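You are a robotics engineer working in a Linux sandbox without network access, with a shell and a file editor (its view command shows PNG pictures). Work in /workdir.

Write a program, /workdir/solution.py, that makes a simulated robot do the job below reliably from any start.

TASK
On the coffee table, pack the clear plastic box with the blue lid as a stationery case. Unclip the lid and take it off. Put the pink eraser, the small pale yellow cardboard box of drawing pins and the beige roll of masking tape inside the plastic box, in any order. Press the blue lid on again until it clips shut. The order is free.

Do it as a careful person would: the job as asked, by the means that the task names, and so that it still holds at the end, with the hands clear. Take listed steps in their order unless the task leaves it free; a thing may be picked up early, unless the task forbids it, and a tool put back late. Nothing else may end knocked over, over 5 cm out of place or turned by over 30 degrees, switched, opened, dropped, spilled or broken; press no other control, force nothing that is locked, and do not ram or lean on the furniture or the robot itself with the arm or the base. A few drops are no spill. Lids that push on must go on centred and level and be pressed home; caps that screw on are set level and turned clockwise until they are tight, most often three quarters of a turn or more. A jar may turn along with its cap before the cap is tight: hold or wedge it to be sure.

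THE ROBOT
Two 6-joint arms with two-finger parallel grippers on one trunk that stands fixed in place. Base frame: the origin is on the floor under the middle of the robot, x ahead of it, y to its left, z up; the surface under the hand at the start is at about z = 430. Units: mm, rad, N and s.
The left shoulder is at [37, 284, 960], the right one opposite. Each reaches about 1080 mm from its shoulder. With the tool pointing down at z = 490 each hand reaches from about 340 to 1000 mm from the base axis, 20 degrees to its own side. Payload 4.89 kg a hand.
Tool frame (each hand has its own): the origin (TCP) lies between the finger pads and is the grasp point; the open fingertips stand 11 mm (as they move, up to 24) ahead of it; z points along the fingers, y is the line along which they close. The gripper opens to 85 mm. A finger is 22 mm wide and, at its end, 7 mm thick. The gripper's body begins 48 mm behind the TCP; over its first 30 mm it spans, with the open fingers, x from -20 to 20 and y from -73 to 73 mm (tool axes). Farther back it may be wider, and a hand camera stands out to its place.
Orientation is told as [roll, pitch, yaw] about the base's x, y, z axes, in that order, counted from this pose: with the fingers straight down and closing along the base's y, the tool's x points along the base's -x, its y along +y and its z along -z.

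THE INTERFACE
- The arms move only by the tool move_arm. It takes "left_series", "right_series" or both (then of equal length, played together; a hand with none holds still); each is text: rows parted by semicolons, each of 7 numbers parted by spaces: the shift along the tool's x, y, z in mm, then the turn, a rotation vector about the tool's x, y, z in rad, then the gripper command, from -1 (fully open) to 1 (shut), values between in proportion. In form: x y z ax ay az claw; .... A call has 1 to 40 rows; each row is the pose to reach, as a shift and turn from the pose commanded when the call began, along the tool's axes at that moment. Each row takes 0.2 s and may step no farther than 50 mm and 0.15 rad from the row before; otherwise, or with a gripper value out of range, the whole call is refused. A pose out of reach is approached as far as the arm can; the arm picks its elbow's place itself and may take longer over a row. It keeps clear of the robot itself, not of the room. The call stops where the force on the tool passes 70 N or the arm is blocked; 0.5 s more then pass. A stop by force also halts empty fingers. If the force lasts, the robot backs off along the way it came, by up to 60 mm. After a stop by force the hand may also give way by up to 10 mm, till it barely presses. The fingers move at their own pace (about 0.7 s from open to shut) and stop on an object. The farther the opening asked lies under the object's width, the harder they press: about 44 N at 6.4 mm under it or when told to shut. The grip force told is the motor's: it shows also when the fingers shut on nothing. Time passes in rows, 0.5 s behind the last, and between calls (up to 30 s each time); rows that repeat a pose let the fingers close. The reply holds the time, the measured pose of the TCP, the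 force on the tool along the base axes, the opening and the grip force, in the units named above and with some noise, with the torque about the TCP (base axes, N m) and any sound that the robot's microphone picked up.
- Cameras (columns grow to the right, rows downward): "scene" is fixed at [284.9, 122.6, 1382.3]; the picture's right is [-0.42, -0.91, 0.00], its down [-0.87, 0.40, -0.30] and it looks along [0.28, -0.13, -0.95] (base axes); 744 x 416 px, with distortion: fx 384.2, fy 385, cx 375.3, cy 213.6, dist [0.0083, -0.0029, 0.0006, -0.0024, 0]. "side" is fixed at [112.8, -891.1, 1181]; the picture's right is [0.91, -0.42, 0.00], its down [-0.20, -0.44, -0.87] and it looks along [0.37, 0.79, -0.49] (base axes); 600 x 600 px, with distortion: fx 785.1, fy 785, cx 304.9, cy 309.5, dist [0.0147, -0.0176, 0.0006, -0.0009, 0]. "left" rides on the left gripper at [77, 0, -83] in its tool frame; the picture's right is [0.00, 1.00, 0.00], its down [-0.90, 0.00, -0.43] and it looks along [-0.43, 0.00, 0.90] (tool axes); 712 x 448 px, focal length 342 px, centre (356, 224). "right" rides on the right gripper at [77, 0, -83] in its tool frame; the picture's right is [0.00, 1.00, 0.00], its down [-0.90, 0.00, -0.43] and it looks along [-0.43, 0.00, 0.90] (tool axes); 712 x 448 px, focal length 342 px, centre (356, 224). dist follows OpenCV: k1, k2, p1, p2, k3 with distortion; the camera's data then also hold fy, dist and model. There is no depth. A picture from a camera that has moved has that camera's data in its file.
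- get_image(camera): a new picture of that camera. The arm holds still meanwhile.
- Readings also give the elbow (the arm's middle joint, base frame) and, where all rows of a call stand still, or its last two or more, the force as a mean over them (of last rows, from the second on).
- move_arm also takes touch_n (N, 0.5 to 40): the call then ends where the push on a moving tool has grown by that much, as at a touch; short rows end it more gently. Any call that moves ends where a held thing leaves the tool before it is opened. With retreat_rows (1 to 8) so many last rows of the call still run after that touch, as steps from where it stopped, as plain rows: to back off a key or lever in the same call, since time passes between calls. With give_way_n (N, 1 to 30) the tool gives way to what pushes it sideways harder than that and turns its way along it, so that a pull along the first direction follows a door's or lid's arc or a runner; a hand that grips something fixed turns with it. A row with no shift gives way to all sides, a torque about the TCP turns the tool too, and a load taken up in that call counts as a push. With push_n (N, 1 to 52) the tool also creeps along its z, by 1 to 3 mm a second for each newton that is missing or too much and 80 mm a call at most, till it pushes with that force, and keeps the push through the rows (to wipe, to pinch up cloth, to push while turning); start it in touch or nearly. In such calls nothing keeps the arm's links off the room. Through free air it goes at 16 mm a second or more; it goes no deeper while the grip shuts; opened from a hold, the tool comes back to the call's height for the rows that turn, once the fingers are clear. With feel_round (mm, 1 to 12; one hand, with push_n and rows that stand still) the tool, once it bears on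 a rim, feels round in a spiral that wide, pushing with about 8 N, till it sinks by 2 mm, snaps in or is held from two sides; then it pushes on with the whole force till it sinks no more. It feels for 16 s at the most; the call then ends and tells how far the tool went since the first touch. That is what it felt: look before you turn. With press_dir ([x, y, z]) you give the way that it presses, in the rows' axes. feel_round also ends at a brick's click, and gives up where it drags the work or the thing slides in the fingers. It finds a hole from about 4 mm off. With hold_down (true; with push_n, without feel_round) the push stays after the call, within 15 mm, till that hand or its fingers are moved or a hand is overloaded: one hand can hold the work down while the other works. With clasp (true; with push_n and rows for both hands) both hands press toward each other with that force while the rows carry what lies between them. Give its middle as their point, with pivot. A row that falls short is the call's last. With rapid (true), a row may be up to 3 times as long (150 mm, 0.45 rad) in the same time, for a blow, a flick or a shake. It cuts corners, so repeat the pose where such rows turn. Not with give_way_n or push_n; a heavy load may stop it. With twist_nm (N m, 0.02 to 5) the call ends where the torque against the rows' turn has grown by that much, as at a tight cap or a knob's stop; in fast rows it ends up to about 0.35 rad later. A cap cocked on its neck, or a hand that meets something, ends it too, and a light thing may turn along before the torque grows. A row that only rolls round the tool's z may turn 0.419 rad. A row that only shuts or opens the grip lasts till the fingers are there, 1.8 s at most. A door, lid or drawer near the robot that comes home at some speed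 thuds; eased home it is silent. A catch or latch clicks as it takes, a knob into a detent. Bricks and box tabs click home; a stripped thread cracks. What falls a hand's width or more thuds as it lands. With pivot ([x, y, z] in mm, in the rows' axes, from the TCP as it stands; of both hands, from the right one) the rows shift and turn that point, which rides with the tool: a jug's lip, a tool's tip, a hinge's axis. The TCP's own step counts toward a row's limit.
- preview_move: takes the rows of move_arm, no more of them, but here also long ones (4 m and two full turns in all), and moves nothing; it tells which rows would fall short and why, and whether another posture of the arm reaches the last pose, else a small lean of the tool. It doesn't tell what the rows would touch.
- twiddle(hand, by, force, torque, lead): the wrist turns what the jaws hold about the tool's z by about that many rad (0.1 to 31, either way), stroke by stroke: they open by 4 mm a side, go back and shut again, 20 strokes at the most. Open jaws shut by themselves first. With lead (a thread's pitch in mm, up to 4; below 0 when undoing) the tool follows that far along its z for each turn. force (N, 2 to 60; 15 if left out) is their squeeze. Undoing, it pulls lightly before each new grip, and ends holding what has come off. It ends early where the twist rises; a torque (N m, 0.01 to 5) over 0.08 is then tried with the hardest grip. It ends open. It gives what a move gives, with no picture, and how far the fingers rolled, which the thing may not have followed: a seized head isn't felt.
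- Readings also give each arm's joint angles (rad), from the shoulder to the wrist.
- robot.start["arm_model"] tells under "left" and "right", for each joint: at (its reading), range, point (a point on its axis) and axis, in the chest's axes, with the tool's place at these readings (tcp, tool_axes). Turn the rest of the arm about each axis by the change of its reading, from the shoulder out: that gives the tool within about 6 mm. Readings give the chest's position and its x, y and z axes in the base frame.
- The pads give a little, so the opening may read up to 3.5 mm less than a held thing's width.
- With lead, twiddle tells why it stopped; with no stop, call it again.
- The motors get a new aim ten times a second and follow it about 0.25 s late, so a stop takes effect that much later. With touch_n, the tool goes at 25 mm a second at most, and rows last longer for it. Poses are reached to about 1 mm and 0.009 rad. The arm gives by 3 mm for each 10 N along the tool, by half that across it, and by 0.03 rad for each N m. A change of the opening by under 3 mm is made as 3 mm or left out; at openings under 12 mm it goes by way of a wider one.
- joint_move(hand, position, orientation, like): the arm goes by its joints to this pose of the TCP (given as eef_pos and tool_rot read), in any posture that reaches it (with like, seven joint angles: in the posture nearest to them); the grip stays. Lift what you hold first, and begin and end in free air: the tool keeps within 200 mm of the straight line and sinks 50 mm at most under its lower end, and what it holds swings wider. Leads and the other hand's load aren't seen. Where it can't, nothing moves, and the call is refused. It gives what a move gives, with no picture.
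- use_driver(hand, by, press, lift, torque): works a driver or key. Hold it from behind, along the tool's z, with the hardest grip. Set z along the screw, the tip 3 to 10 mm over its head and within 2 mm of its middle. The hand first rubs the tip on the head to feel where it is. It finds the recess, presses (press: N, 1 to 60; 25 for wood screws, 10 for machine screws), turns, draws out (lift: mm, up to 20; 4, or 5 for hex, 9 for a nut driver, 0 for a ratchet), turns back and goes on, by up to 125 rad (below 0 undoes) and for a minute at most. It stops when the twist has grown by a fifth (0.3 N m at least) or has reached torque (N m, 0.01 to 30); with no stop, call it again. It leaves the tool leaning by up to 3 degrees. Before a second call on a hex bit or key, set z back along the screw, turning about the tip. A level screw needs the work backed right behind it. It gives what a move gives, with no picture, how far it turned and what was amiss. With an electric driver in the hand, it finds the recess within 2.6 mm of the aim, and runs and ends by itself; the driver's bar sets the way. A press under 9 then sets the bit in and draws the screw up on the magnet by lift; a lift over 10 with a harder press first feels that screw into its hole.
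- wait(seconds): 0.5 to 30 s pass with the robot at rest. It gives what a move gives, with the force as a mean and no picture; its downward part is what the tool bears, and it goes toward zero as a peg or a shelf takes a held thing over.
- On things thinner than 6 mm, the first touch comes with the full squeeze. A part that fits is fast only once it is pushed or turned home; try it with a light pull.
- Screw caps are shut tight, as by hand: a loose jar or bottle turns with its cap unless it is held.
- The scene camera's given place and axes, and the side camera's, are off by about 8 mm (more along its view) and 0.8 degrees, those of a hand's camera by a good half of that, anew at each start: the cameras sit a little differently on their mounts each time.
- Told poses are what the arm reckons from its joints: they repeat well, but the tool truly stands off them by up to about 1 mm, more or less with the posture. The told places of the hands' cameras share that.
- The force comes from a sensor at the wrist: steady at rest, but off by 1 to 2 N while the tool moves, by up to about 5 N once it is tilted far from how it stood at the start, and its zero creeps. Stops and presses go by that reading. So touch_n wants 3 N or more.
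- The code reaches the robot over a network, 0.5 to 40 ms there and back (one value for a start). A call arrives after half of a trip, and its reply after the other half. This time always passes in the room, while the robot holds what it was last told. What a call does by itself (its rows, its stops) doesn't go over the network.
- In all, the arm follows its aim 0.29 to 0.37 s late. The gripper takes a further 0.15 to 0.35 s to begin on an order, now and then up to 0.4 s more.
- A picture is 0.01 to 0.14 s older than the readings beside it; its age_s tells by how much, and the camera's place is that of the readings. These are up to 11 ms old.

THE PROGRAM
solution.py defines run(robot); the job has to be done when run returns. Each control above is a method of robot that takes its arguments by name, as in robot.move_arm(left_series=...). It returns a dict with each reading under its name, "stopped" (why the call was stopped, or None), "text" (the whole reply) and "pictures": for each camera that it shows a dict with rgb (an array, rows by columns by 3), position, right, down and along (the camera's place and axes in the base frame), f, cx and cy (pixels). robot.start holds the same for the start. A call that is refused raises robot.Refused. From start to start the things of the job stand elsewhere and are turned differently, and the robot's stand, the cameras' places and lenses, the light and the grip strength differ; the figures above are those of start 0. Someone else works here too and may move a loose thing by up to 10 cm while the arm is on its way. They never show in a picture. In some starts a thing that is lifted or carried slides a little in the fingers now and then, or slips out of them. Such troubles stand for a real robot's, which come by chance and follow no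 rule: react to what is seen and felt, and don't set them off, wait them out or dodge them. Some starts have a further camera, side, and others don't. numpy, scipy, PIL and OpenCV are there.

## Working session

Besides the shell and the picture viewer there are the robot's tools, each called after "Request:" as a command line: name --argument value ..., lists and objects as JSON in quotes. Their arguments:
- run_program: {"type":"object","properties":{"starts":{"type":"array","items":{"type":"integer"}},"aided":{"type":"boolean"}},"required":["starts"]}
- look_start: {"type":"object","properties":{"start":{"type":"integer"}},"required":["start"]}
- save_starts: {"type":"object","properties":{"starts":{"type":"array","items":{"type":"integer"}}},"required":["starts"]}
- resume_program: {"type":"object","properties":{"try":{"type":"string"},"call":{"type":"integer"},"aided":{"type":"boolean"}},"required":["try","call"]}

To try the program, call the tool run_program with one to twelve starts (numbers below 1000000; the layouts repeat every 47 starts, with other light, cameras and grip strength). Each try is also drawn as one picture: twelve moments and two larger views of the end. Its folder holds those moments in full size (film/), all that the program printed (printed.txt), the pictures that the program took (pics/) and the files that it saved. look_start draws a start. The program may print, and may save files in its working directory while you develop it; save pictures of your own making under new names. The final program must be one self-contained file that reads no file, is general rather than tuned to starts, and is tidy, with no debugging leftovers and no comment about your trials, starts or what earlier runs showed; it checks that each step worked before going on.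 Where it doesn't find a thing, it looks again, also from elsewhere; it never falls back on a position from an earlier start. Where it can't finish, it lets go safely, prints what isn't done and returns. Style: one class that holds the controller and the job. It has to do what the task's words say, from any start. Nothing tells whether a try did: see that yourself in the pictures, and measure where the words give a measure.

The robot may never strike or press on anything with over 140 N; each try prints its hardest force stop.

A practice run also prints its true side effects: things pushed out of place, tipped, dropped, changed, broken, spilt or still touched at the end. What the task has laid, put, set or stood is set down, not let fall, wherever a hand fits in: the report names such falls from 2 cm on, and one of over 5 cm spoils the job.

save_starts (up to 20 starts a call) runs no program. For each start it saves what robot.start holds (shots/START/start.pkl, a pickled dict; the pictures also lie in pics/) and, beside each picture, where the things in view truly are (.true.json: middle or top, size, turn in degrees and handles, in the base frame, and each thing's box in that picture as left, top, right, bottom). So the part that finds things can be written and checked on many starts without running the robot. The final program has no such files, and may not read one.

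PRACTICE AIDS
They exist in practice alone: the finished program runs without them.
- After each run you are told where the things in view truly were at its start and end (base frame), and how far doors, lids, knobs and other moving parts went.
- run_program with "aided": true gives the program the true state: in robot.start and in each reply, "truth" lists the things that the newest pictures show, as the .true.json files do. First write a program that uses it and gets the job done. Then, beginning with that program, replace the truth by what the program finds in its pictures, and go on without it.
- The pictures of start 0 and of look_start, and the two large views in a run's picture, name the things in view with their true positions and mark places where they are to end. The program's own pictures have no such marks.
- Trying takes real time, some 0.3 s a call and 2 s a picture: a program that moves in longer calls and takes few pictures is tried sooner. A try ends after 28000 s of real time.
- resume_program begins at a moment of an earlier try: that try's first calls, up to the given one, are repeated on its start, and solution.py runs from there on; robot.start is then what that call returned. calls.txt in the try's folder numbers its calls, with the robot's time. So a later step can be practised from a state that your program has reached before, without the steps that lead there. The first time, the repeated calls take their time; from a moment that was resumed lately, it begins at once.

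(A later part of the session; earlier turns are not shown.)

Request:
run_program --starts '[0,7,3,12]' --aided true

```text
start 0: the program ran to its end; ended at 101 s after 62 calls; force stops 0; side effects: food box/cap is still touched; picture: runs/017_start0/film.png
truly, at the start (base frame, mm): food box middle [644.0, -63.0, 460.0], turned -135.0 degrees; pink eraser middle [790.0, -119.0, 435.0], turned 116.0 degrees; drawing pin box middle [564.0, 16.0, 440.0], turned -146.0 degrees; masking tape roll middle [477.0, 157.0, 439.0], turned -19.0 degrees; tied bunch of tulips middle [940.0, -319.0, 678.0], turned -135.0 degrees; frosted candle glass middle [866.0, -365.0, 472.0], turned -135.0 degrees; glass jar with ribbon middle [940.0, -319.0, 521.0], turned -160.0 degrees; lid middle [644.0, -63.0, 489.0], turned -135.0 degrees; hearth-side leaf support middle [734.0, -214.0, 395.0], slid to 0.0 (shut 0.0, open 150.0); round silver tray middle [975.0, -326.0, 441.0], turned -135.0 degrees; hearth-side table leaf middle [629.0, -319.0, 298.0], turned to -0.0 degrees (shut 0.0, open 90.0); marble coaster middle [1053.0, -283.0, 462.0], turned -103.0 degrees
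truly, at the end (base frame, mm): food box middle [644.0, -62.0, 460.0], turned -135.0 degrees; pink eraser middle [790.0, -119.0, 435.0], turned 116.0 degrees; drawing pin box middle [564.0, 16.0, 440.0], turned -146.0 degrees; masking tape roll middle [477.0, 157.0, 439.0], turned -19.0 degrees; lid middle [644.0, -62.0, 512.0], turned -135.0 degrees; hearth-side leaf support middle [734.0, -214.0, 395.0], slid to 0.0 (shut 0.0, open 150.0); hearth-side table leaf middle [629.0, -319.0, 298.0], turned to -0.0 degrees (shut 0.0, open 90.0); frosted candle glass middle [866.0, -365.0, 472.0], turned -135.0 degrees; glass jar with ribbon middle [940.0, -319.0, 521.0], turned -160.0 degrees
truly, parts that move: hearth-side leaf support slides from 0 (shut) to 150 (open) mm: 0 at the start, 0 to 0 on the way, 0 at the end; hearth-side table leaf turns from 0 (shut) to 90 (open) degrees: -0 at the start, -0 to -0 on the way, -0 at the end
   touch left left 3.5 [595.7 -49.4 516.5]
pinch 516.5 517.4 518.2 12.2 [-0.1 -0.5  0.8]
   t96.8 heard: pop
FAILED there is no free place for the lid ['run', 'run', 'take_lid_off']
t100 end box [644. -62.] y45 | lid (0 -0) y-180 t0 z504-521 | mask (37 273) y-64 t0 z430-448 | eras (63 -144) y71 t0 z430-441 | box  (-1 112) y169 t0 z430-450

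start 7: the program ran to its end; ended at 163 s after 96 calls; force stops 0; side effects: none; picture: runs/017_start7/film.png
truly, at the start (base frame, mm): food box middle [706.0, -71.0, 460.0], turned -135.0 degrees; pink eraser middle [858.0, -116.0, 435.0], turned 97.0 degrees; drawing pin box middle [482.0, 1.0, 440.0], turned 109.0 degrees; masking tape roll middle [750.0, 148.0, 439.0], turned 53.0 degrees; lid middle [706.0, -71.0, 489.0], turned -135.0 degrees; tied bunch of tulips middle [1002.0, -327.0, 678.0], turned -135.0 degrees; frosted candle glass middle [928.0, -373.0, 472.0], turned -135.0 degrees; glass jar with ribbon middle [1002.0, -327.0, 521.0], turned -160.0 degrees; hearth-side table leaf middle [699.0, -319.0, 298.0], turned to -0.0 degrees (shut 0.0, open 90.0)
truly, at the end (base frame, mm): food box middle [704.0, -73.0, 460.0], turned -135.0 degrees; pink eraser middle [903.0, -155.0, 435.0], turned 101.0 degrees; food box top [704.0, -73.0, 434.0], turned -135.0 degrees; drawing pin box middle [482.0, 1.0, 440.0], turned 109.0 degrees; masking tape roll middle [672.0, -103.0, 443.0], turned 21.0 degrees; glass jar with ribbon middle [1002.0, -327.0, 521.0], turned -160.0 degrees; frosted candle glass middle [928.0, -373.0, 472.0], turned -135.0 degrees; lid middle [636.0, 58.0, 448.0], turned -135.0 degrees; round silver tray middle [1037.0, -334.0, 441.0], turned -135.0 degrees; marble coaster middle [1115.0, -292.0, 462.0], turned -103.0 degrees; marble coaster middle [1115.0, -292.0, 454.0], turned -107.0 degrees; marble coaster middle [1115.0, -292.0, 446.0], turned -111.0 degrees; marble coaster middle [1115.0, -292.0, 438.0], turned -115.0 degrees; hearth-side table leaf middle [699.0, -319.0, 298.0], turned to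 -0.0 degrees (shut 0.0, open 90.0); tied bunch of tulips middle [1002.0, -327.0, 678.0], turned -135.0 degrees; sofa-side table leaf middle [1114.0, 96.0, 298.0], turned to -0.0 degrees (shut 0.0, open 90.0)
truly, parts that move: hearth-side table leaf turns from 0 (shut) to 90 (open) degrees: -0 at the start, -0 to -0 on the way, -0 at the end; sofa-side table leaf turns from 0 (shut) to 90 (open) degrees: -0 at the start, -0 to -0 on the way, -0 at the end
   touch left left 3.9 [659.5 -57.7 516.8]
pinch 516.8 517.9 518.7 12.0 [0.4 0.2 2.2]
   t98.6 heard: pop
carry left lid gap 12.0 42.6
t104 carried box [707. -70.] y45 | lid (40 141) y-180 t1 z516-534 | mask (185 124) y8 t0 z430-448 | eras (74 -139) y52 t0 z430-441 | box  (-109 209) y64 t0 z430-450
carry left masking tape gap 51.7 20.4
   touch left left 1.4 [697.2 -80.2 458.8]
masking tape left over 1.4353405643029424
t153 after masking tape box [704. -73.] y45 | lid (45 141) y-180 t0 z440-457 | mask (-44 1) y-24 t0 z434-452 | eras (78 -139) y52 t0 z430-441 | box  (-105 209) y64 t0 z430-450
FAILED the eraser has moved ['run', 'run', 'pack', 'pick', 'close_in', 'confirm']
t162 end box [704. -73.] y45 | lid (45 141) y-180 t0 z440-457 | mask (-44 1) y-24 t0 z434-452 | eras (83 -197) y56 t0 z430-441 | box  (-105 209) y64 t0 z430-450

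start 3: the program ran to its end; ended at 134 s after 79 calls; force stops 0; side effects: none; picture: runs/017_start3/film.png
truly, at the start (base frame, mm): food box middle [806.0, -82.0, 460.0], turned -135.0 degrees; pink eraser middle [646.0, -153.0, 435.0], turned 128.0 degrees; drawing pin box middle [707.0, -249.0, 440.0], turned 97.0 degrees; masking tape roll middle [681.0, 173.0, 439.0], turned -45.0 degrees; lid middle [806.0, -82.0, 489.0], turned -135.0 degrees
truly, at the end (base frame, mm): food box middle [806.0, -82.0, 460.0], turned -135.0 degrees; pink eraser middle [646.0, -153.0, 435.0], turned 128.0 degrees; food box top [806.0, -82.0, 434.0], turned -135.0 degrees; drawing pin box middle [707.0, -249.0, 440.0], turned 97.0 degrees; masking tape roll middle [703.0, 123.0, 439.0], turned -82.0 degrees; lid middle [708.0, 18.0, 448.0], turned -135.0 degrees; sofa-side table leaf middle [1078.0, 60.0, 298.0], turned to -0.0 degrees (shut 0.0, open 90.0)
truly, parts that move: hearth-side table leaf turns from 0 (shut) to 90 (open) degrees: -0 at the start, -0 to -0 on the way, -0 at the end; sofa-side table leaf turns from 0 (shut) to 90 (open) degrees: -0 at the start, -0 to -0 on the way, -0 at the end
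   touch left left 3.5 [758.3 -69.8 516.5]
pinch 516.5 517.5 518.6 11.9 [-0.2  1.6  3.2]
   t100.0 heard: pop
carry left lid gap 11.9 36.0
t106 carried box [806. -82.] y45 | lid (1 140) y-180 t0 z516-534 | mask (92 269) y-90 t0 z430-448 | eras (-163 63) y83 t0 z430-441 | box  (-188 -48) y52 t0 z430-450
carry right masking tape gap 52.1 17.1
   t134.2 stopped in row 8 (right hand): the held thing left the tool; the commanded pose is now the measured one
FAILED the right arm was stopped on its way ['run', 'run', 'pack', 'put_in', 'put_in', 'hover', 'carry', 'carry', 'travel']
t134 end box [806. -82.] y45 | lid (1 140) y-180 t0 z440-457 | mask (72 218) y-127 t0 z430-448 | eras (-163 63) y83 t0 z430-441 | box  (-188 -48) y52 t0 z430-450

start 12: the program ran to its end; ended at 64 s after 39 calls; force stops 0; side effects: none; picture: runs/017_start12/film.png
truly, at the start (base frame, mm): food box middle [588.0, 136.0, 460.0], turned -135.0 degrees; pink eraser middle [696.0, 59.0, 435.0], turned 21.0 degrees; drawing pin box middle [498.0, 31.0, 440.0], turned -136.0 degrees; masking tape roll middle [474.0, 304.0, 439.0], turned -135.0 degrees; lid middle [588.0, 136.0, 489.0], turned -135.0 degrees; tied bunch of tulips middle [884.0, -120.0, 678.0], turned -135.0 degrees; frosted candle glass middle [810.0, -166.0, 472.0], turned -135.0 degrees; glass jar with ribbon middle [884.0, -120.0, 521.0], turned -160.0 degrees
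truly, at the end (base frame, mm): food box middle [588.0, 136.0, 460.0], turned -135.0 degrees; pink eraser middle [696.0, 59.0, 435.0], turned 21.0 degrees; drawing pin box middle [498.0, 31.0, 440.0], turned -136.0 degrees; masking tape roll middle [474.0, 304.0, 439.0], turned -135.0 degrees; lid middle [588.0, 136.0, 489.0], turned -135.0 degrees
truly, parts that move: hearth-side table leaf turns from 0 (shut) to 90 (open) degrees: -0 at the start, -0 to -0 on the way, -0 at the end
   t63.8 right hand out of reach, approached as far as the arm can: row 16 (row 16: the arm would meet the other arm; short by 10.0 mm and 0.017 rad)
FAILED the right arm was stopped on its way ['run', 'run', 'survey', 'look_at', 'travel']
t64 end box [588. 136.] y45 | lid (-0 0) y-180 t0 z481-498 | mask (38 199) y-180 t0 z430-448 | eras (22 -131) y-24 t0 z430-441 | box  (-138 -11) y179 t0 z430-450
```

```bash
cd /workdir && ls -la . src dev && cat build.sh && cat src/a_head.py src/b_geom.py
```

```text
.:
total 128
drwxr-xr-x  9 agent agent  4096 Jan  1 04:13 .
drwxr-xr-x 22 root  root   4096 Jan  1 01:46 ..
-rwxr-xr-x  1 agent agent   123 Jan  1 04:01 build.sh
-rw-r--r--  1 agent agent  1489 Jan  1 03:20 col.py
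-rw-r--r--  1 agent agent   875 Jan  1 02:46 crop.py
drwxr-xr-x  2 agent agent  4096 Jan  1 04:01 dev
-rw-r--r--  1 agent agent  1463 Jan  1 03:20 hull.py
-rw-r--r--  1 agent agent   707 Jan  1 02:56 k1.py
-rw-r--r--  1 agent agent  1250 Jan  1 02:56 kin.py
-rw-r--r--  1 agent agent  1379 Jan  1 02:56 lay.py
-rwxr-xr-x  1 agent agent    65 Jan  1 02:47 mk.sh
-rw-r--r--  1 agent agent   590 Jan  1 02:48 mont.py
drwxr-xr-x  2 agent agent  4096 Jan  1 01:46 pics
drwxr-xr-x 26 agent agent  4096 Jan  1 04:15 runs
-rw-r--r--  1 agent agent   687 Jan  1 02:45 sheet.py
drwxr-xr-x 62 agent agent  4096 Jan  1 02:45 shots
-rw-r--r--  1 agent agent 44432 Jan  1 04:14 solution.py
drwxr-xr-x  2 agent agent  4096 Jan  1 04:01 src
drwxr-xr-x  3 agent agent  4096 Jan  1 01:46 start0
-rw-r--r--  1 agent agent   692 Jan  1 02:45 tab.py
-rw-r--r--  1 agent agent   683 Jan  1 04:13 top.py
drwxr-xr-x  2 agent agent  4096 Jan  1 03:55 v

dev:
total 72
drwxr-xr-x 2 agent agent 4096 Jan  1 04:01 .
drwxr-xr-x 9 agent agent 4096 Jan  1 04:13 ..
-rw-r--r-- 1 agent agent 1688 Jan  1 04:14 aid.py
-rw-r--r-- 1 agent agent 5913 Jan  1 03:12 base.py
-rw-r--r-- 1 agent agent  795 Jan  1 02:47 e1.py
-rw-r--r-- 1 agent agent 1494 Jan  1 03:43 e10.py
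-rw-r--r-- 1 agent agent  944 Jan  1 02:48 e2.py
-rw-r--r-- 1 agent agent  629 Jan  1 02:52 e3.py
-rw-r--r-- 1 agent agent 1040 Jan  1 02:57 e4.py
-rw-r--r-- 1 agent agent 1607 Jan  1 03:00 e5.py
-rw-r--r-- 1 agent agent  828 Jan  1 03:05 e6.py
-rw-r--r-- 1 agent agent 1808 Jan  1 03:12 e7.py
-rw-r--r-- 1 agent agent 2750 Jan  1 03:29 e8.py
-rw-r--r-- 1 agent agent 3490 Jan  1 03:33 e9.py
-rw-r--r-- 1 agent agent 2601 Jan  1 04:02 log.py
-rw-r--r-- 1 agent agent  679 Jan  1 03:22 t_kin.py
-rw-r--r-- 1 agent agent 1211 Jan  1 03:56 t_stage.py

src:
total 60
drwxr-xr-x 2 agent agent  4096 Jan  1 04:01 .
drwxr-xr-x 9 agent agent  4096 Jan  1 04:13 ..
-rw-r--r-- 1 agent agent  1412 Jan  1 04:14 a_head.py
-rw-r--r-- 1 agent agent  7009 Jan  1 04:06 b_geom.py
-rw-r--r-- 1 agent agent  6748 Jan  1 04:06 c_move.py
-rw-r--r-- 1 agent agent  5677 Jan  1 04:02 d_look.py
-rw-r--r-- 1 agent agent  6052 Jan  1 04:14 e_plan.py
-rw-r--r-- 1 agent agent 13245 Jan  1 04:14 f_job.py
#!/bin/bash
cd /workdir
cat src/[a-f]_*.py "$@" > solution.py
python -c "import ast;ast.parse(open('solution.py').read())"
"""Packs the eraser, the drawing pins and the masking tape into the clip box and shuts it.

Lengths are in mm, forces in N. A pose is a 4 x 4 matrix in the base frame. Box and lid have
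their x along the long side and their origin in the middle of their top.
"""
import itertools

import cv2
import numpy as np
from scipy.optimize import least_squares
from scipy.spatial.transform import Rotation

HANDS = ("left", "right")
UP = np.array([0.0, 0.0, 1.0])
TABLE = 430.0
ERASER, PINS, TAPE, BOX, LID = "eraser", "box of pins", "masking tape", "box", "lid"
SIZE = {ERASER: (40.0, 20.0, 11.0), PINS: (60.0, 40.0, 20.0), TAPE: (52.0, 52.0, 18.0),
        BOX: (162.0, 90.0, 61.0), LID: (170.0, 98.0, 27.0)}
BOX_TOP = TABLE + SIZE[BOX][2]
BOX_FLOOR = TABLE + 4.0
BOX_END = 70.0           # from the middle of the box's floor to its end wall
LID_OVER_BOX = 7.0       # top of the clipped lid over the box's rim
LID_RIM = 42.8           # from the lid's middle to the middle of its raised long rim
LID_RECESS = 4.0
RIM_WIDTH = 12.0
BOX_WAIST = 78.5         # width of the box where it is held
SLOT = {TAPE: (-14.0, 0.0), ERASER: (48.0, -0.35), PINS: (14.5, 0.0)}   # along the box; the hand's lean
TIP_HEIGHT = {TAPE: 4.0, ERASER: 3.0, PINS: 8.0}      # of the fingertips over the foot of a held thing
OPEN = 85.0
PINCH_OPENING = 40.0
SQUEEZE = 3.0
CARRY_HEIGHT = BOX_TOP + 16.0
TRAVEL_HEIGHT = 580.0
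TRAY_RADIUS = 166.0


class StepFailed(Exception):
    """A step did not work out; it may be tried again."""


class StationeryPacker:
    """Controller and job."""

    def __init__(self, robot):
        self.robot = robot
        self.reading = robot.start
        self.sounds = []
        self.aim = {hand: self.tool(hand) for hand in HANDS}
        self.opening = {hand: OPEN for hand in HANDS}
        self.load = {hand: None for hand in HANDS}
        self.mount = {hand: np.zeros(6) for hand in HANDS}
        self.place = {}
        self.size = dict(SIZE)
        self.packed = []
        self.tray = None
        self.clipped = True
        self.width = {hand: 0.0 for hand in HANDS}
        self.last_seen = {}
        self.home = None

    # ------------------------------------------------------------------ poses

    @staticmethod
    def pose(position=(0, 0, 0), turn=(0, 0, 0)):
        pose = np.eye(4)
        pose[:3, :3] = cv2.Rodrigues(np.array(turn, float))[0]
        pose[:3, 3] = position
        return pose

    @classmethod
    def flat(cls, x, y, z, yaw):
        return cls.pose((x, y, z), (0, 0, yaw))

    @classmethod
    def downward(cls, position, yaw=0.0):
        """Fingers straight down, the camera on the side that the yaw points to."""
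        return cls.pose(position, (0, 0, yaw)) @ np.diag([1.0, -1.0, -1.0, 1.0])

    @classmethod
    def raised(cls, pose, height):
        return cls.pose(UP * height) @ pose

    @classmethod
    def backed(cls, pose, distance):
        return pose @ cls.pose(-UP * distance)

    @staticmethod
    def apply(pose, points):
        return np.asarray(points, float) @ pose[:3, :3].T + pose[:3, 3]

    @staticmethod
    def yaw(pose):
        return np.arctan2(pose[1, 0], pose[0, 0])

    @staticmethod
    def apart(a, b):
        """Distance and angle between two poses."""
        cosine = (np.trace(a[:3, :3].T @ b[:3, :3]) - 1) / 2
        return np.linalg.norm(a[:3, 3] - b[:3, 3]), np.arccos(np.clip(cosine, -1, 1))

    @staticmethod
    def fingertip(opening):
        """How far the fingertips stand ahead of the TCP."""
        return np.interp(opening, [0, 20, 40, 55, 70, 85], [23.8, 24.1, 22.4, 19.9, 16.2, 11.0])

    # ------------------------------------------------------------------ arm model

    def wrist(self, hand, position, direction):
        """Wrist centre, the arm plane's forward and normal directions, and joint 5's axis."""
        side = 1.0 if hand == "right" else -1.0
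        centre = position - 242.0 * direction
        offset = centre[:2] - (60.0, -420.0 * side)
        pan = np.arctan2(offset[1], offset[0]) - side * np.arcsin(min(1.0, 134.0 / np.hypot(*offset)))
        forward = np.array([np.cos(pan), np.sin(pan), 0.0])
        normal = np.array([-forward[1], forward[0], 0.0])
        axis = np.cross(direction, normal)
        return centre, forward, normal, axis / np.linalg.norm(axis)

    def roll(self, hand, pose):
        """The angle of the last joint."""
        axis = self.wrist(hand, pose[:3, 3], pose[:3, 2])[3]
        return np.arctan2(axis @ pose[:3, 1], -axis @ pose[:3, 0])

    def links(self, hand, pose):
        """The arm as capsules (start, end, radius), or None where the pose is out of reach."""
        side = 1.0 if hand == "right" else -1.0
        upper, fore = 425.0, 392.0
        shoulder = np.array([60.0, -420.0 * side, 960.0])
        centre, forward, normal, axis = self.wrist(hand, pose[:3, 3], pose[:3, 2])
        inner = centre - 100.0 * axis
        out, up = (inner - shoulder) @ forward, inner[2] - shoulder[2]
        span = np.hypot(out, up)
        if not 230.0 < span < upper + fore - 6.0 or abs(self.roll(hand, pose)) > 2.99:
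            return None
        bend = np.arccos((span ** 2 - upper ** 2 - fore ** 2) / (2 * upper * fore))
        lift = np.arctan2(out, up) - np.arctan2(fore * np.sin(bend), upper + fore * np.cos(bend))
        if lift > 1.92 or lift + bend + np.arctan2(axis[2], axis @ forward) > 4.7:
            return None
        elbow = shoulder + upper * (np.sin(lift) * forward + np.cos(lift) * UP) + 7.0 * side * normal
        outer = inner - 127.0 * side * normal
        camera = self.apply(pose, (77.0, 0.0, -90.0))
        palm = self.apply(pose, (0.0, 0.0, -85.0))
        return [(elbow, outer, 45.0), (outer - 25.0 * side * normal, inner, 45.0),
                (inner - 20.0 * axis, centre, 43.0), (centre - 20.0 * pose[:3, 2], palm, 43.0),
                (camera, palm, 25.0), (palm, pose[:3, 3], 35.0)]

    def arm_room(self, hand, pose):
        """Room between the arm and the tray with its flowers; -inf where out of reach."""
        links = self.links(hand, pose)
        if links is None:
            return -np.inf
        if self.tray is None:
            return 500.0
        share = np.linspace(0, 1, 6)[:, None]
        points = np.vstack([a + share * (b - a) for a, b, _ in links])
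        radii = np.repeat([radius for _, _, radius in links], len(share))
        spread = np.interp(points[:, 2], [TABLE + 90, TABLE + 130, TABLE + 190, TABLE + 370], [150, 95, 95, 158])
        beside = np.linalg.norm(points[:, :2] - self.tray, axis=1) - spread
        return float(np.min(np.maximum(beside, points[:, 2] - TABLE - 495) - radii))

    def room_along(self, hand, poses):
        return min(self.arm_room(hand, pose) for pose in poses)

    def gripper_room(self, pose, opening, ignore=()):
        """Room between the gripper and the things on the table."""
        tip, half = self.fingertip(opening), opening / 2
        sections = [(0, 11, half + 8), (18, 11, half + 10), (30, 14, half + 16), (40, 19, half + 27),
                    (48, 19, half + 32), (62, 20, max(half + 32, 62))]
        points = [(i * x, j * y, tip - h) for h, x, y in sections for i in (-1, 0, 1) for j in (-1, -0.8, 0.8, 1)]
        points += [(i * 20, j * 30, tip - 62) for i in (-1, 1) for j in (-1, 0, 1)]
        return self.room_for(self.apply(pose, points), ignore)

    def room_for(self, points, ignore=()):
        """Least distance from the points to the things on the table."""
        room = np.inf
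        for name, place in self.place.items():
            if name in ignore or name in self.packed or name in self.load.values():
                continue
            local = self.apply(np.linalg.inv(place), points)
            length, width, _ = self.size[name]
            radius = 26.0 if name in (BOX, LID) or self.is_round(name) else 0.0
            over = np.abs(local[:, :2]) - (length / 2 - radius, width / 2 - radius)
            beside = np.linalg.norm(np.maximum(over, 0), axis=1) + np.minimum(over.max(axis=1), 0) - radius
            room = min(room, np.maximum(beside, local[:, 2]).min())
        if self.tray is not None:
            beside = np.linalg.norm(points[:, :2] - self.tray, axis=1) - TRAY_RADIUS
            room = min(room, np.maximum(beside, points[:, 2] - TABLE - 25).min())
        return room

    def is_round(self, name):
        return name == TAPE and self.size[TAPE] == SIZE[TAPE]
```

```bash
cd /workdir && cat src/c_move.py src/d_look.py src/e_plan.py
```

```text
    # ------------------------------------------------------------------ motion

    def tool(self, hand):
        """The measured pose of the TCP."""
        turn = Rotation.from_euler("xyz", self.reading[hand + "_tool_rot"]).as_rotvec()
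        return self.pose(self.reading[hand + "_eef_pos"], turn) @ np.diag([-1.0, 1.0, -1.0, 1.0])

    def force(self, hand):
        return np.array(self.reading[hand + "_wrist_force"], float)

    def gap(self, hand):
        return self.reading[hand + "_finger_gap"]

    def note(self, reply):
        self.reading = reply
        self.sounds += [line for line in reply["text"].splitlines() if line.startswith("heard")]

    def heard(self, word):
        return any(word in line for line in self.sounds)

    def play(self, hand, poses, opening=None, loaded=False, **options):
        """Sends the poses as rows; False where the arm was stopped on the way.

        With loaded, the tool is expected to stand off its aim because it pushes or pulls.
        """
        if opening is not None:
            self.opening[hand] = float(np.clip(opening, 0, OPEN))
        claw = 1 - 2 * self.opening[hand] / OPEN
        poses = list(poses)
        while poses:
            origin = self.aim[hand]
            batch = list(itertools.takewhile(lambda pose: self.apart(origin, pose)[1] < 2.0, poses[:40]))
            poses = poses[len(batch):]
            rows = []
            for pose in batch:
                step = np.linalg.inv(origin) @ pose
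                row = (*step[:3, 3], *Rotation.from_matrix(step[:3, :3]).as_rotvec(), claw)
                rows.append(" ".join(f"{value:.4f}" for value in row))
            self.note(self.robot.move_arm(**{hand + "_series": "; ".join(rows)}, **options))
            distance, angle = self.apart(self.tool(hand), batch[-1])
            astray = not loaded and (distance > 2.0 or angle > 0.02)
            self.aim[hand] = self.tool(hand) if self.reading["stopped"] or astray else batch[-1]
            if self.reading["stopped"] or (astray and (distance > 30 or angle > 0.12)):
                return False
        return True

    def straight(self, start, goal, step):
        """Poses on the straight way from start to goal."""
        distance, angle = self.apart(start, goal)
        count = max(1, int(np.ceil(max(distance / step, angle / min(0.13, step / 150)))))
        turn = Rotation.from_matrix(goal[:3, :3] @ start[:3, :3].T).as_rotvec()
        poses = []
        for share in np.linspace(0, 1, count + 1)[1:]:
            pose = self.pose(turn=turn * share) @ start
            pose[:3, 3] = start[:3, 3] + share * (goal[:3, 3] - start[:3, 3])
            poses.append(pose)
        return poses

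    def line(self, hand, *goals, step=30.0, **options):
        poses = [self.aim[hand]]
        for goal in goals:
            poses += self.straight(poses[-1], goal, step)
        return self.play(hand, poses[1:], **options)

    def guarded(self, hand, goal, touch=4.0, step=5.0):
        """Moves slowly till the goal or a touch; returns the distance that is left."""
        self.line(hand, goal, step=step, touch_n=touch)
        return self.apart(self.tool(hand), goal)[0] if self.reading["stopped"] else 0.0

    def sweep(self, hand, start, goal, step):
        """Poses from start to goal that turn the last joint the way round that it can go."""
        rolls = self.roll(hand, start), self.roll(hand, goal)
        tilt = np.arccos(np.clip(start[:3, 2] @ goal[:3, 2], -1, 1))
        count = max(1, int(max(self.apart(start, goal)[0] / step, abs(rolls[1] - rolls[0]) / 0.13, tilt / 0.1)))
        while True:
            poses = [start]
            for share in np.linspace(0, 1, count + 1)[1:]:
                position = start[:3, 3] + share * (goal[:3, 3] - start[:3, 3])
                z = start[:3, 2] + share * (goal[:3, 2] - start[:3, 2])
                z /= np.linalg.norm(z)
                x = -self.wrist(hand, position, z)[3]
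                pose = self.pose(position)
                pose[:3, :3] = np.column_stack([x, np.cross(z, x), z])
                poses.append(pose @ self.pose(turn=UP * (rolls[0] + share * (rolls[1] - rolls[0]))))
            steps = np.array([self.apart(a, b) for a, b in zip(poses, poses[1:])])
            excess = max(steps[:, 0].max() / step, steps[:, 1].max() / 0.14)
            if excess <= 1:
                return poses[1:]
            count = max(count + 1, int(count * excess))

    def travel(self, hand, goal, opening=None, height=TRAVEL_HEIGHT):
        """Goes to the goal over the things on the table and round the flowers."""
        start = self.aim[hand]
        step = 30.0 if self.load[hand] else 48.0
        first, last = (self.raised(pose, max(0.0, height - pose[2, 3])) for pose in (start, goal))
        if self.apart(start, goal)[0] < 40 and self.apart(start, goal)[1] < 0.5:
            first, last = start, goal
        rise = self.straight(start, first, step) if first[2, 3] > start[2, 3] + 1 else []
        sink = self.straight(last, goal, step) if last[2, 3] > goal[2, 3] + 1 else []
        if not rise:
            first = start
        if not sink:
            last = goal
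        wanted = min(20.0, self.arm_room(hand, first) - 3, self.arm_room(hand, last) - 3)
        best, best_room = None, -np.inf
        for pull in (0, 60, 130, 220):
            stops = [first, last]
            if pull:
                away = np.append(np.array([300.0, 0.0]) - (first[:2, 3] + last[:2, 3]) / 2, 0)
                detour = self.pose(pull * away / np.linalg.norm(away))
                stops[1:1] = [pose for pose in (detour @ first, detour @ last) if self.links(hand, pose)]
            way = [pose for a, b in zip(stops, stops[1:]) for pose in self.sweep(hand, a, b, step)]
            room = self.room_along(hand, way)
            if best is None or room > best_room:
                best, best_room = way, room
            if room >= wanted:
                break
        if not self.play(hand, rise + best + sink[:-1] + [goal], opening):
            raise StepFailed(f"the {hand} arm was stopped on its way")

    def park(self, hand):
        """Takes the hand out of the other's way."""
        goal = self.downward((420.0, 420.0 if hand == "left" else -420.0, 750.0), np.pi)
        if self.apart(self.aim[hand], goal)[0] > 20:
            self.travel(hand, goal)

    def take_turn(self, hand):
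        other = "left" if hand == "right" else "right"
        if self.load[other] is None:
            self.park(other)

    def set_jaws(self, hand, opening):
        self.play(hand, [self.aim[hand]] * 3, opening)

    def grips(self, hand, width, slack=4.5):
        return self.reading[hand + "_gripper_force"] > 4 and abs(self.gap(hand) - width) < slack

    # ------------------------------------------------------------------ looking

    def view_of(self, camera, picture):
        told = self.pose(picture["position"])
        axes = np.column_stack([picture[axis] for axis in ("right", "down", "along")])
        told[:3, :3] = Rotation.from_matrix(axes).as_matrix()
        view = dict(picture, camera=camera, told=told)
        if camera in HANDS:
            view.update(tool=self.tool(camera), gap=self.gap(camera), load=self.load[camera])
        return view

    def shoot(self, camera):
        return self.view_of(camera, self.robot.get_image(camera=camera)["pictures"][camera])

    def viewpoints(self, hand, target, distance):
        """Tool poses all round the target that show it in the free part of the hand's picture."""
        sight = np.array([77.0, 0.0, -83.0]) + distance * np.array([-np.sin(0.22), 0.0, np.cos(0.22)])
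        poses = []
        for yaw in np.radians(np.arange(0, 360, 30)):
            for lean in (0.0, 0.2, 0.4):
                pose = self.downward(target, yaw) @ self.pose(turn=(0, -lean, 0)) @ self.pose(-sight)
                if self.arm_room(hand, pose) > 30 and abs(self.roll(hand, pose)) < 2.8:
                    poses.append(pose)
                    break
        return poses

    def look_at(self, target, distance, hands=HANDS):
        """A picture of the target by the free hand that gets there most easily, or None."""
        options = [(self.apart(self.aim[hand], pose)[0] + 900 * (1 + pose[2, 2]) ** 0.5
                    + 40 * abs(self.roll(hand, pose) - self.roll(hand, self.aim[hand])), hand, pose)
                   for hand in hands for pose in self.viewpoints(hand, target, distance)]
        if not options:
            return None
        _, hand, pose = min(options, key=lambda option: option[0])
        self.take_turn(hand)
        self.travel(hand, pose, OPEN)
        return self.shoot(hand)

    def put_lid(self, place):
        self.place[LID] = place
        if self.clipped:
            self.place[BOX] = self.raised(place, -LID_OVER_BOX)

    def spot(self, name, view, near=None):
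        """Looks for the thing in the picture and notes its place."""
        place = self.locate(name, view, near)
        if place is None:
            return False
        heading = self.place[name][:3, 0] if name in self.place else np.array([1.0, 1.0, 0.0])
        if self.is_round(name):
            place = self.flat(*place[:3, 3], np.arctan2(heading[1], heading[0]))
        elif place[:3, 0] @ heading < 0:
            place = place @ self.flat(0, 0, 0, np.pi)
        if name == LID:
            self.put_lid(place)
        else:
            self.place[name] = place
        return True

    def lose(self, name, position):
        self.last_seen[name] = np.array([*position[:2], TABLE])
        self.place.pop(name, None)

    def confirm(self, hand, name):
        """Takes a new picture and corrects the thing's place; fails where it is not there."""
        before = self.place[name]
        if not self.spot(name, self.shoot(hand), before[:3, 3]):
            self.lose(name, before[:3, 3])
            raise StepFailed(f"the {name} is no longer where it was")
        distance, angle = self.apart(before, self.place[name])
        if distance > 15.0 or angle > 0.2:
            raise StepFailed(f"the {name} has moved")

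    def inspect(self, name):
        """Takes a close look at the thing from above."""
        if name not in self.place:
            self.search(name)
        position = self.place[name][:3, 3]
        view = self.look_at(position, 230.0)
        if view is None or not self.spot(name, view, position):
            self.lose(name, position)
            raise StepFailed(f"the {name} is no longer where it was")

    def lookouts(self):
        return self.apply(self.place[BOX], [(u, v, TABLE - BOX_TOP) for u, v in (
            (40, 190), (-130, -110), (-150, 200), (170, 100), (40, -150), (-170, -310), (0, 380))])

    def search(self, name):
        """Looks for a thing, first where it was last seen and then all round the box."""
        first = [self.last_seen[name]] if name in self.last_seen else []
        for target in first + list(self.lookouts()):
            view = self.look_at(target, 360.0)
            if view is not None and self.spot(name, view):
                return
        raise StepFailed(f"the {name} is nowhere to be seen")

    def calibration_views(self, hand):
        poses = self.viewpoints(hand, self.place[LID][:3, 3], 215.0)
        chosen = max(itertools.combinations(poses, 3), key=lambda three: min(
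            self.apart(a, b)[1] for a, b in itertools.combinations(three, 2)))
        chosen = sorted(chosen, key=lambda pose: self.roll(hand, pose))
        if self.roll(hand, self.aim[hand]) > 0:
            chosen.reverse()
        self.take_turn(hand)
        views = []
        for pose in chosen:
            self.travel(hand, pose, OPEN)
            views.append(self.shoot(hand))
        return views

    def survey(self):
        views = [self.view_of(camera, picture) for camera, picture in self.robot.start["pictures"].items()]
        self.tray = self.find_tray(views)
        for hand in HANDS:
            self.park(hand)
        views.append(self.shoot("scene"))
        any(self.spot(LID, view) for view in views)
        for hand in ("right", "left"):
            views += self.calibration_views(hand)
        for target in self.lookouts():
            view = self.look_at(target, 360.0)
            if view is not None:
                views.append(view)
        for name in (TAPE, ERASER, PINS):
            any(self.spot(name, view) for view in views[::-1])

    # ------------------------------------------------------------------ grasps and free places

    def rim_grasp(self, along=0.0, side=1, yaw=0.0):
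        """The pinch on one of the lid's raised long rims, in the lid's frame."""
        return self.downward((along, side * LID_RIM, self.fingertip(RIM_WIDTH) - LID_RECESS), yaw)

    def body_grasp(self, lean):
        """The grasp round the near end of the box, under the lid, in the box's frame."""
        tips = self.downward((-45.0, 0.0, 20.0 - SIZE[BOX][2])) @ self.pose(turn=(0, lean, 0))
        return self.backed(tips, self.fingertip(BOX_WAIST))

    def body_grasp_at(self, box):
        for lean in np.radians([61, 56, 66]):
            pose = box @ self.body_grasp(lean)
            if self.room_along("right", [pose, self.backed(pose, 80)]) > 15:
                return self.body_grasp(lean)
        return None

    def reaches(self, hand, pose, lift=60.0):
        return self.room_along(hand, [pose, self.raised(pose, lift)]) > 15

    def box_grade(self, box):
        """0 where the box cannot be worked on, else how many hands reach into it."""
        lid = self.raised(box, LID_OVER_BOX)
        if self.body_grasp_at(box) is None:
            return 0
        if not all(self.reaches("left", lid @ self.rim_grasp(along)) for along in (-25, 20)):
            return 0
        return sum(bool(self.ways_in(hand, PINS, self.downward((0, 0, 8)), box)) for hand in HANDS)

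    def work_place(self):
        """The nearest place for the box where the hands can work on it."""
        penalty = (1000.0, 20.0, 0.0)
        box = self.place[BOX]
        best = penalty[self.box_grade(box)], box
        footprint = self.outline(BOX, 4.0)
        shifts = itertools.product(range(-160, 41, 15), range(-105, 106, 15), np.radians([0, -10, 10, -20, 20]))
        for cost, dx, dy, turn in sorted((np.hypot(dx, dy) + 120 * abs(turn), dx, dy, turn) for dx, dy, turn in shifts):
            if cost >= best[0]:
                break
            place = self.pose((dx, dy, 0)) @ box @ self.flat(0, 0, 0, turn)
            rooms = [self.room_for(self.apply(pose, footprint), [BOX, LID]) for pose in self.straight(box, place, 20.0)]
            if min(rooms) > 4 and self.on_table(self.apply(place, footprint)):
                cost += penalty[self.box_grade(place)] + 3 * max(0.0, 30 - rooms[-1])
                best = min(best, (cost, place), key=lambda entry: entry[0])
        if best[0] >= penalty[0]:
            raise StepFailed("the box stands where the hands cannot open it")
        return best[1]

    def slot(self, name):
        """Where the thing is set down, lengthwise across the box, in the box's frame."""
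        _, width, height = self.size[name]
        along, lean = SLOT[name]
        foot = self.pose((along, 0, BOX_FLOOR - BOX_TOP + width / 2 * abs(np.sin(lean))), (0, lean, 0))
        return foot @ self.flat(0, 0, height, np.pi / 2)

    def ways_in(self, hand, name, grasp, box):
        """The grasp, turned so that the fingers close along the box, as far as the arm gets there."""
        square = np.pi / 2 - np.arctan2(grasp[1, 1], grasp[0, 1])
        turned = [self.flat(0, 0, 0, square + half) @ grasp for half in (0, np.pi)]
        return [way for way in turned if all(
            self.reaches(hand, box @ self.pose((shift, 0, 0)) @ self.slot(name) @ way, 125.0) for shift in (-10, 28 if name == TAPE else 10))]

    def grasps(self, name):
        """Ways to take a small thing, the best first: (hand, grasp in its frame, width, fit for packing)."""
        length, width, height = self.size[name]
        found = []
        for hand, turn, lean in itertools.product(HANDS, range(0, 360, 30 if self.is_round(name) else 90),
                                                  (0, 12, -12, 24, -24, 36, -36)):
            across = length if turn % 180 else width
            tilt = np.radians(lean)
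            middle = self.downward((0, 0, -height / 2), np.radians(turn)) @ self.pose(turn=(0, tilt, 0))
            ahead = (height / 2 - TIP_HEIGHT[name] - 11.0 * abs(np.sin(tilt))) / np.cos(tilt)
            grasp = self.backed(middle, self.fingertip(across) - ahead)
            pose = self.place[name] @ grasp
            arm = self.room_along(hand, [pose, self.backed(pose, 110), self.raised(pose, 90)])
            if arm < 5:
                continue
            room = min(self.gripper_room(self.backed(pose, back), across + 16, [name]) for back in (0, 15, 35))
            if room < -1:
                continue
            fit = across == width and abs(lean) < 15 and bool(self.ways_in(hand, name, grasp, self.place[BOX]))
            cost = (abs(lean) + 30 * (not fit) + 8 * max(0, 8 - room) + 1.5 * max(0, 45 - arm)
                    + abs(self.roll(hand, pose)))
            found.append((cost, hand, grasp, across, fit))
        return [entry[1:] for entry in sorted(found, key=lambda entry: entry[0])]

    def outline(self, name, margin=0.0):
        """A grid of points over the thing's footprint, in its frame."""
        length, width, height = self.size[name]
        xs, ys = (np.linspace(-side / 2 - margin, side / 2 + margin, int(side / 12) + 2) for side in (length, width))
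        return np.array([(x, y, -height) for x in xs for y in ys])

    def free_places(self, name, yaws, clearance):
        """Places on the bare table round the box, those with the most room first."""
        box, found = self.place[BOX], []
        footprint, wider = self.outline(name), self.outline(name, 15.0)
        for u, v, yaw in itertools.product(range(-180, 161, 20), range(-200, 301, 20), yaws):
            place = box @ self.flat(u, v, TABLE + self.size[name][2] - BOX_TOP, yaw)
            if not self.on_table(self.apply(place, wider)):
                continue
            room = self.room_for(self.apply(place, footprint), [name])
            if room > 10:
                found.append((max(0.0, clearance - room) + 0.08 * np.hypot(u, v - 40), place))
        return [place for _, place in sorted(found, key=lambda entry: entry[0])]
```

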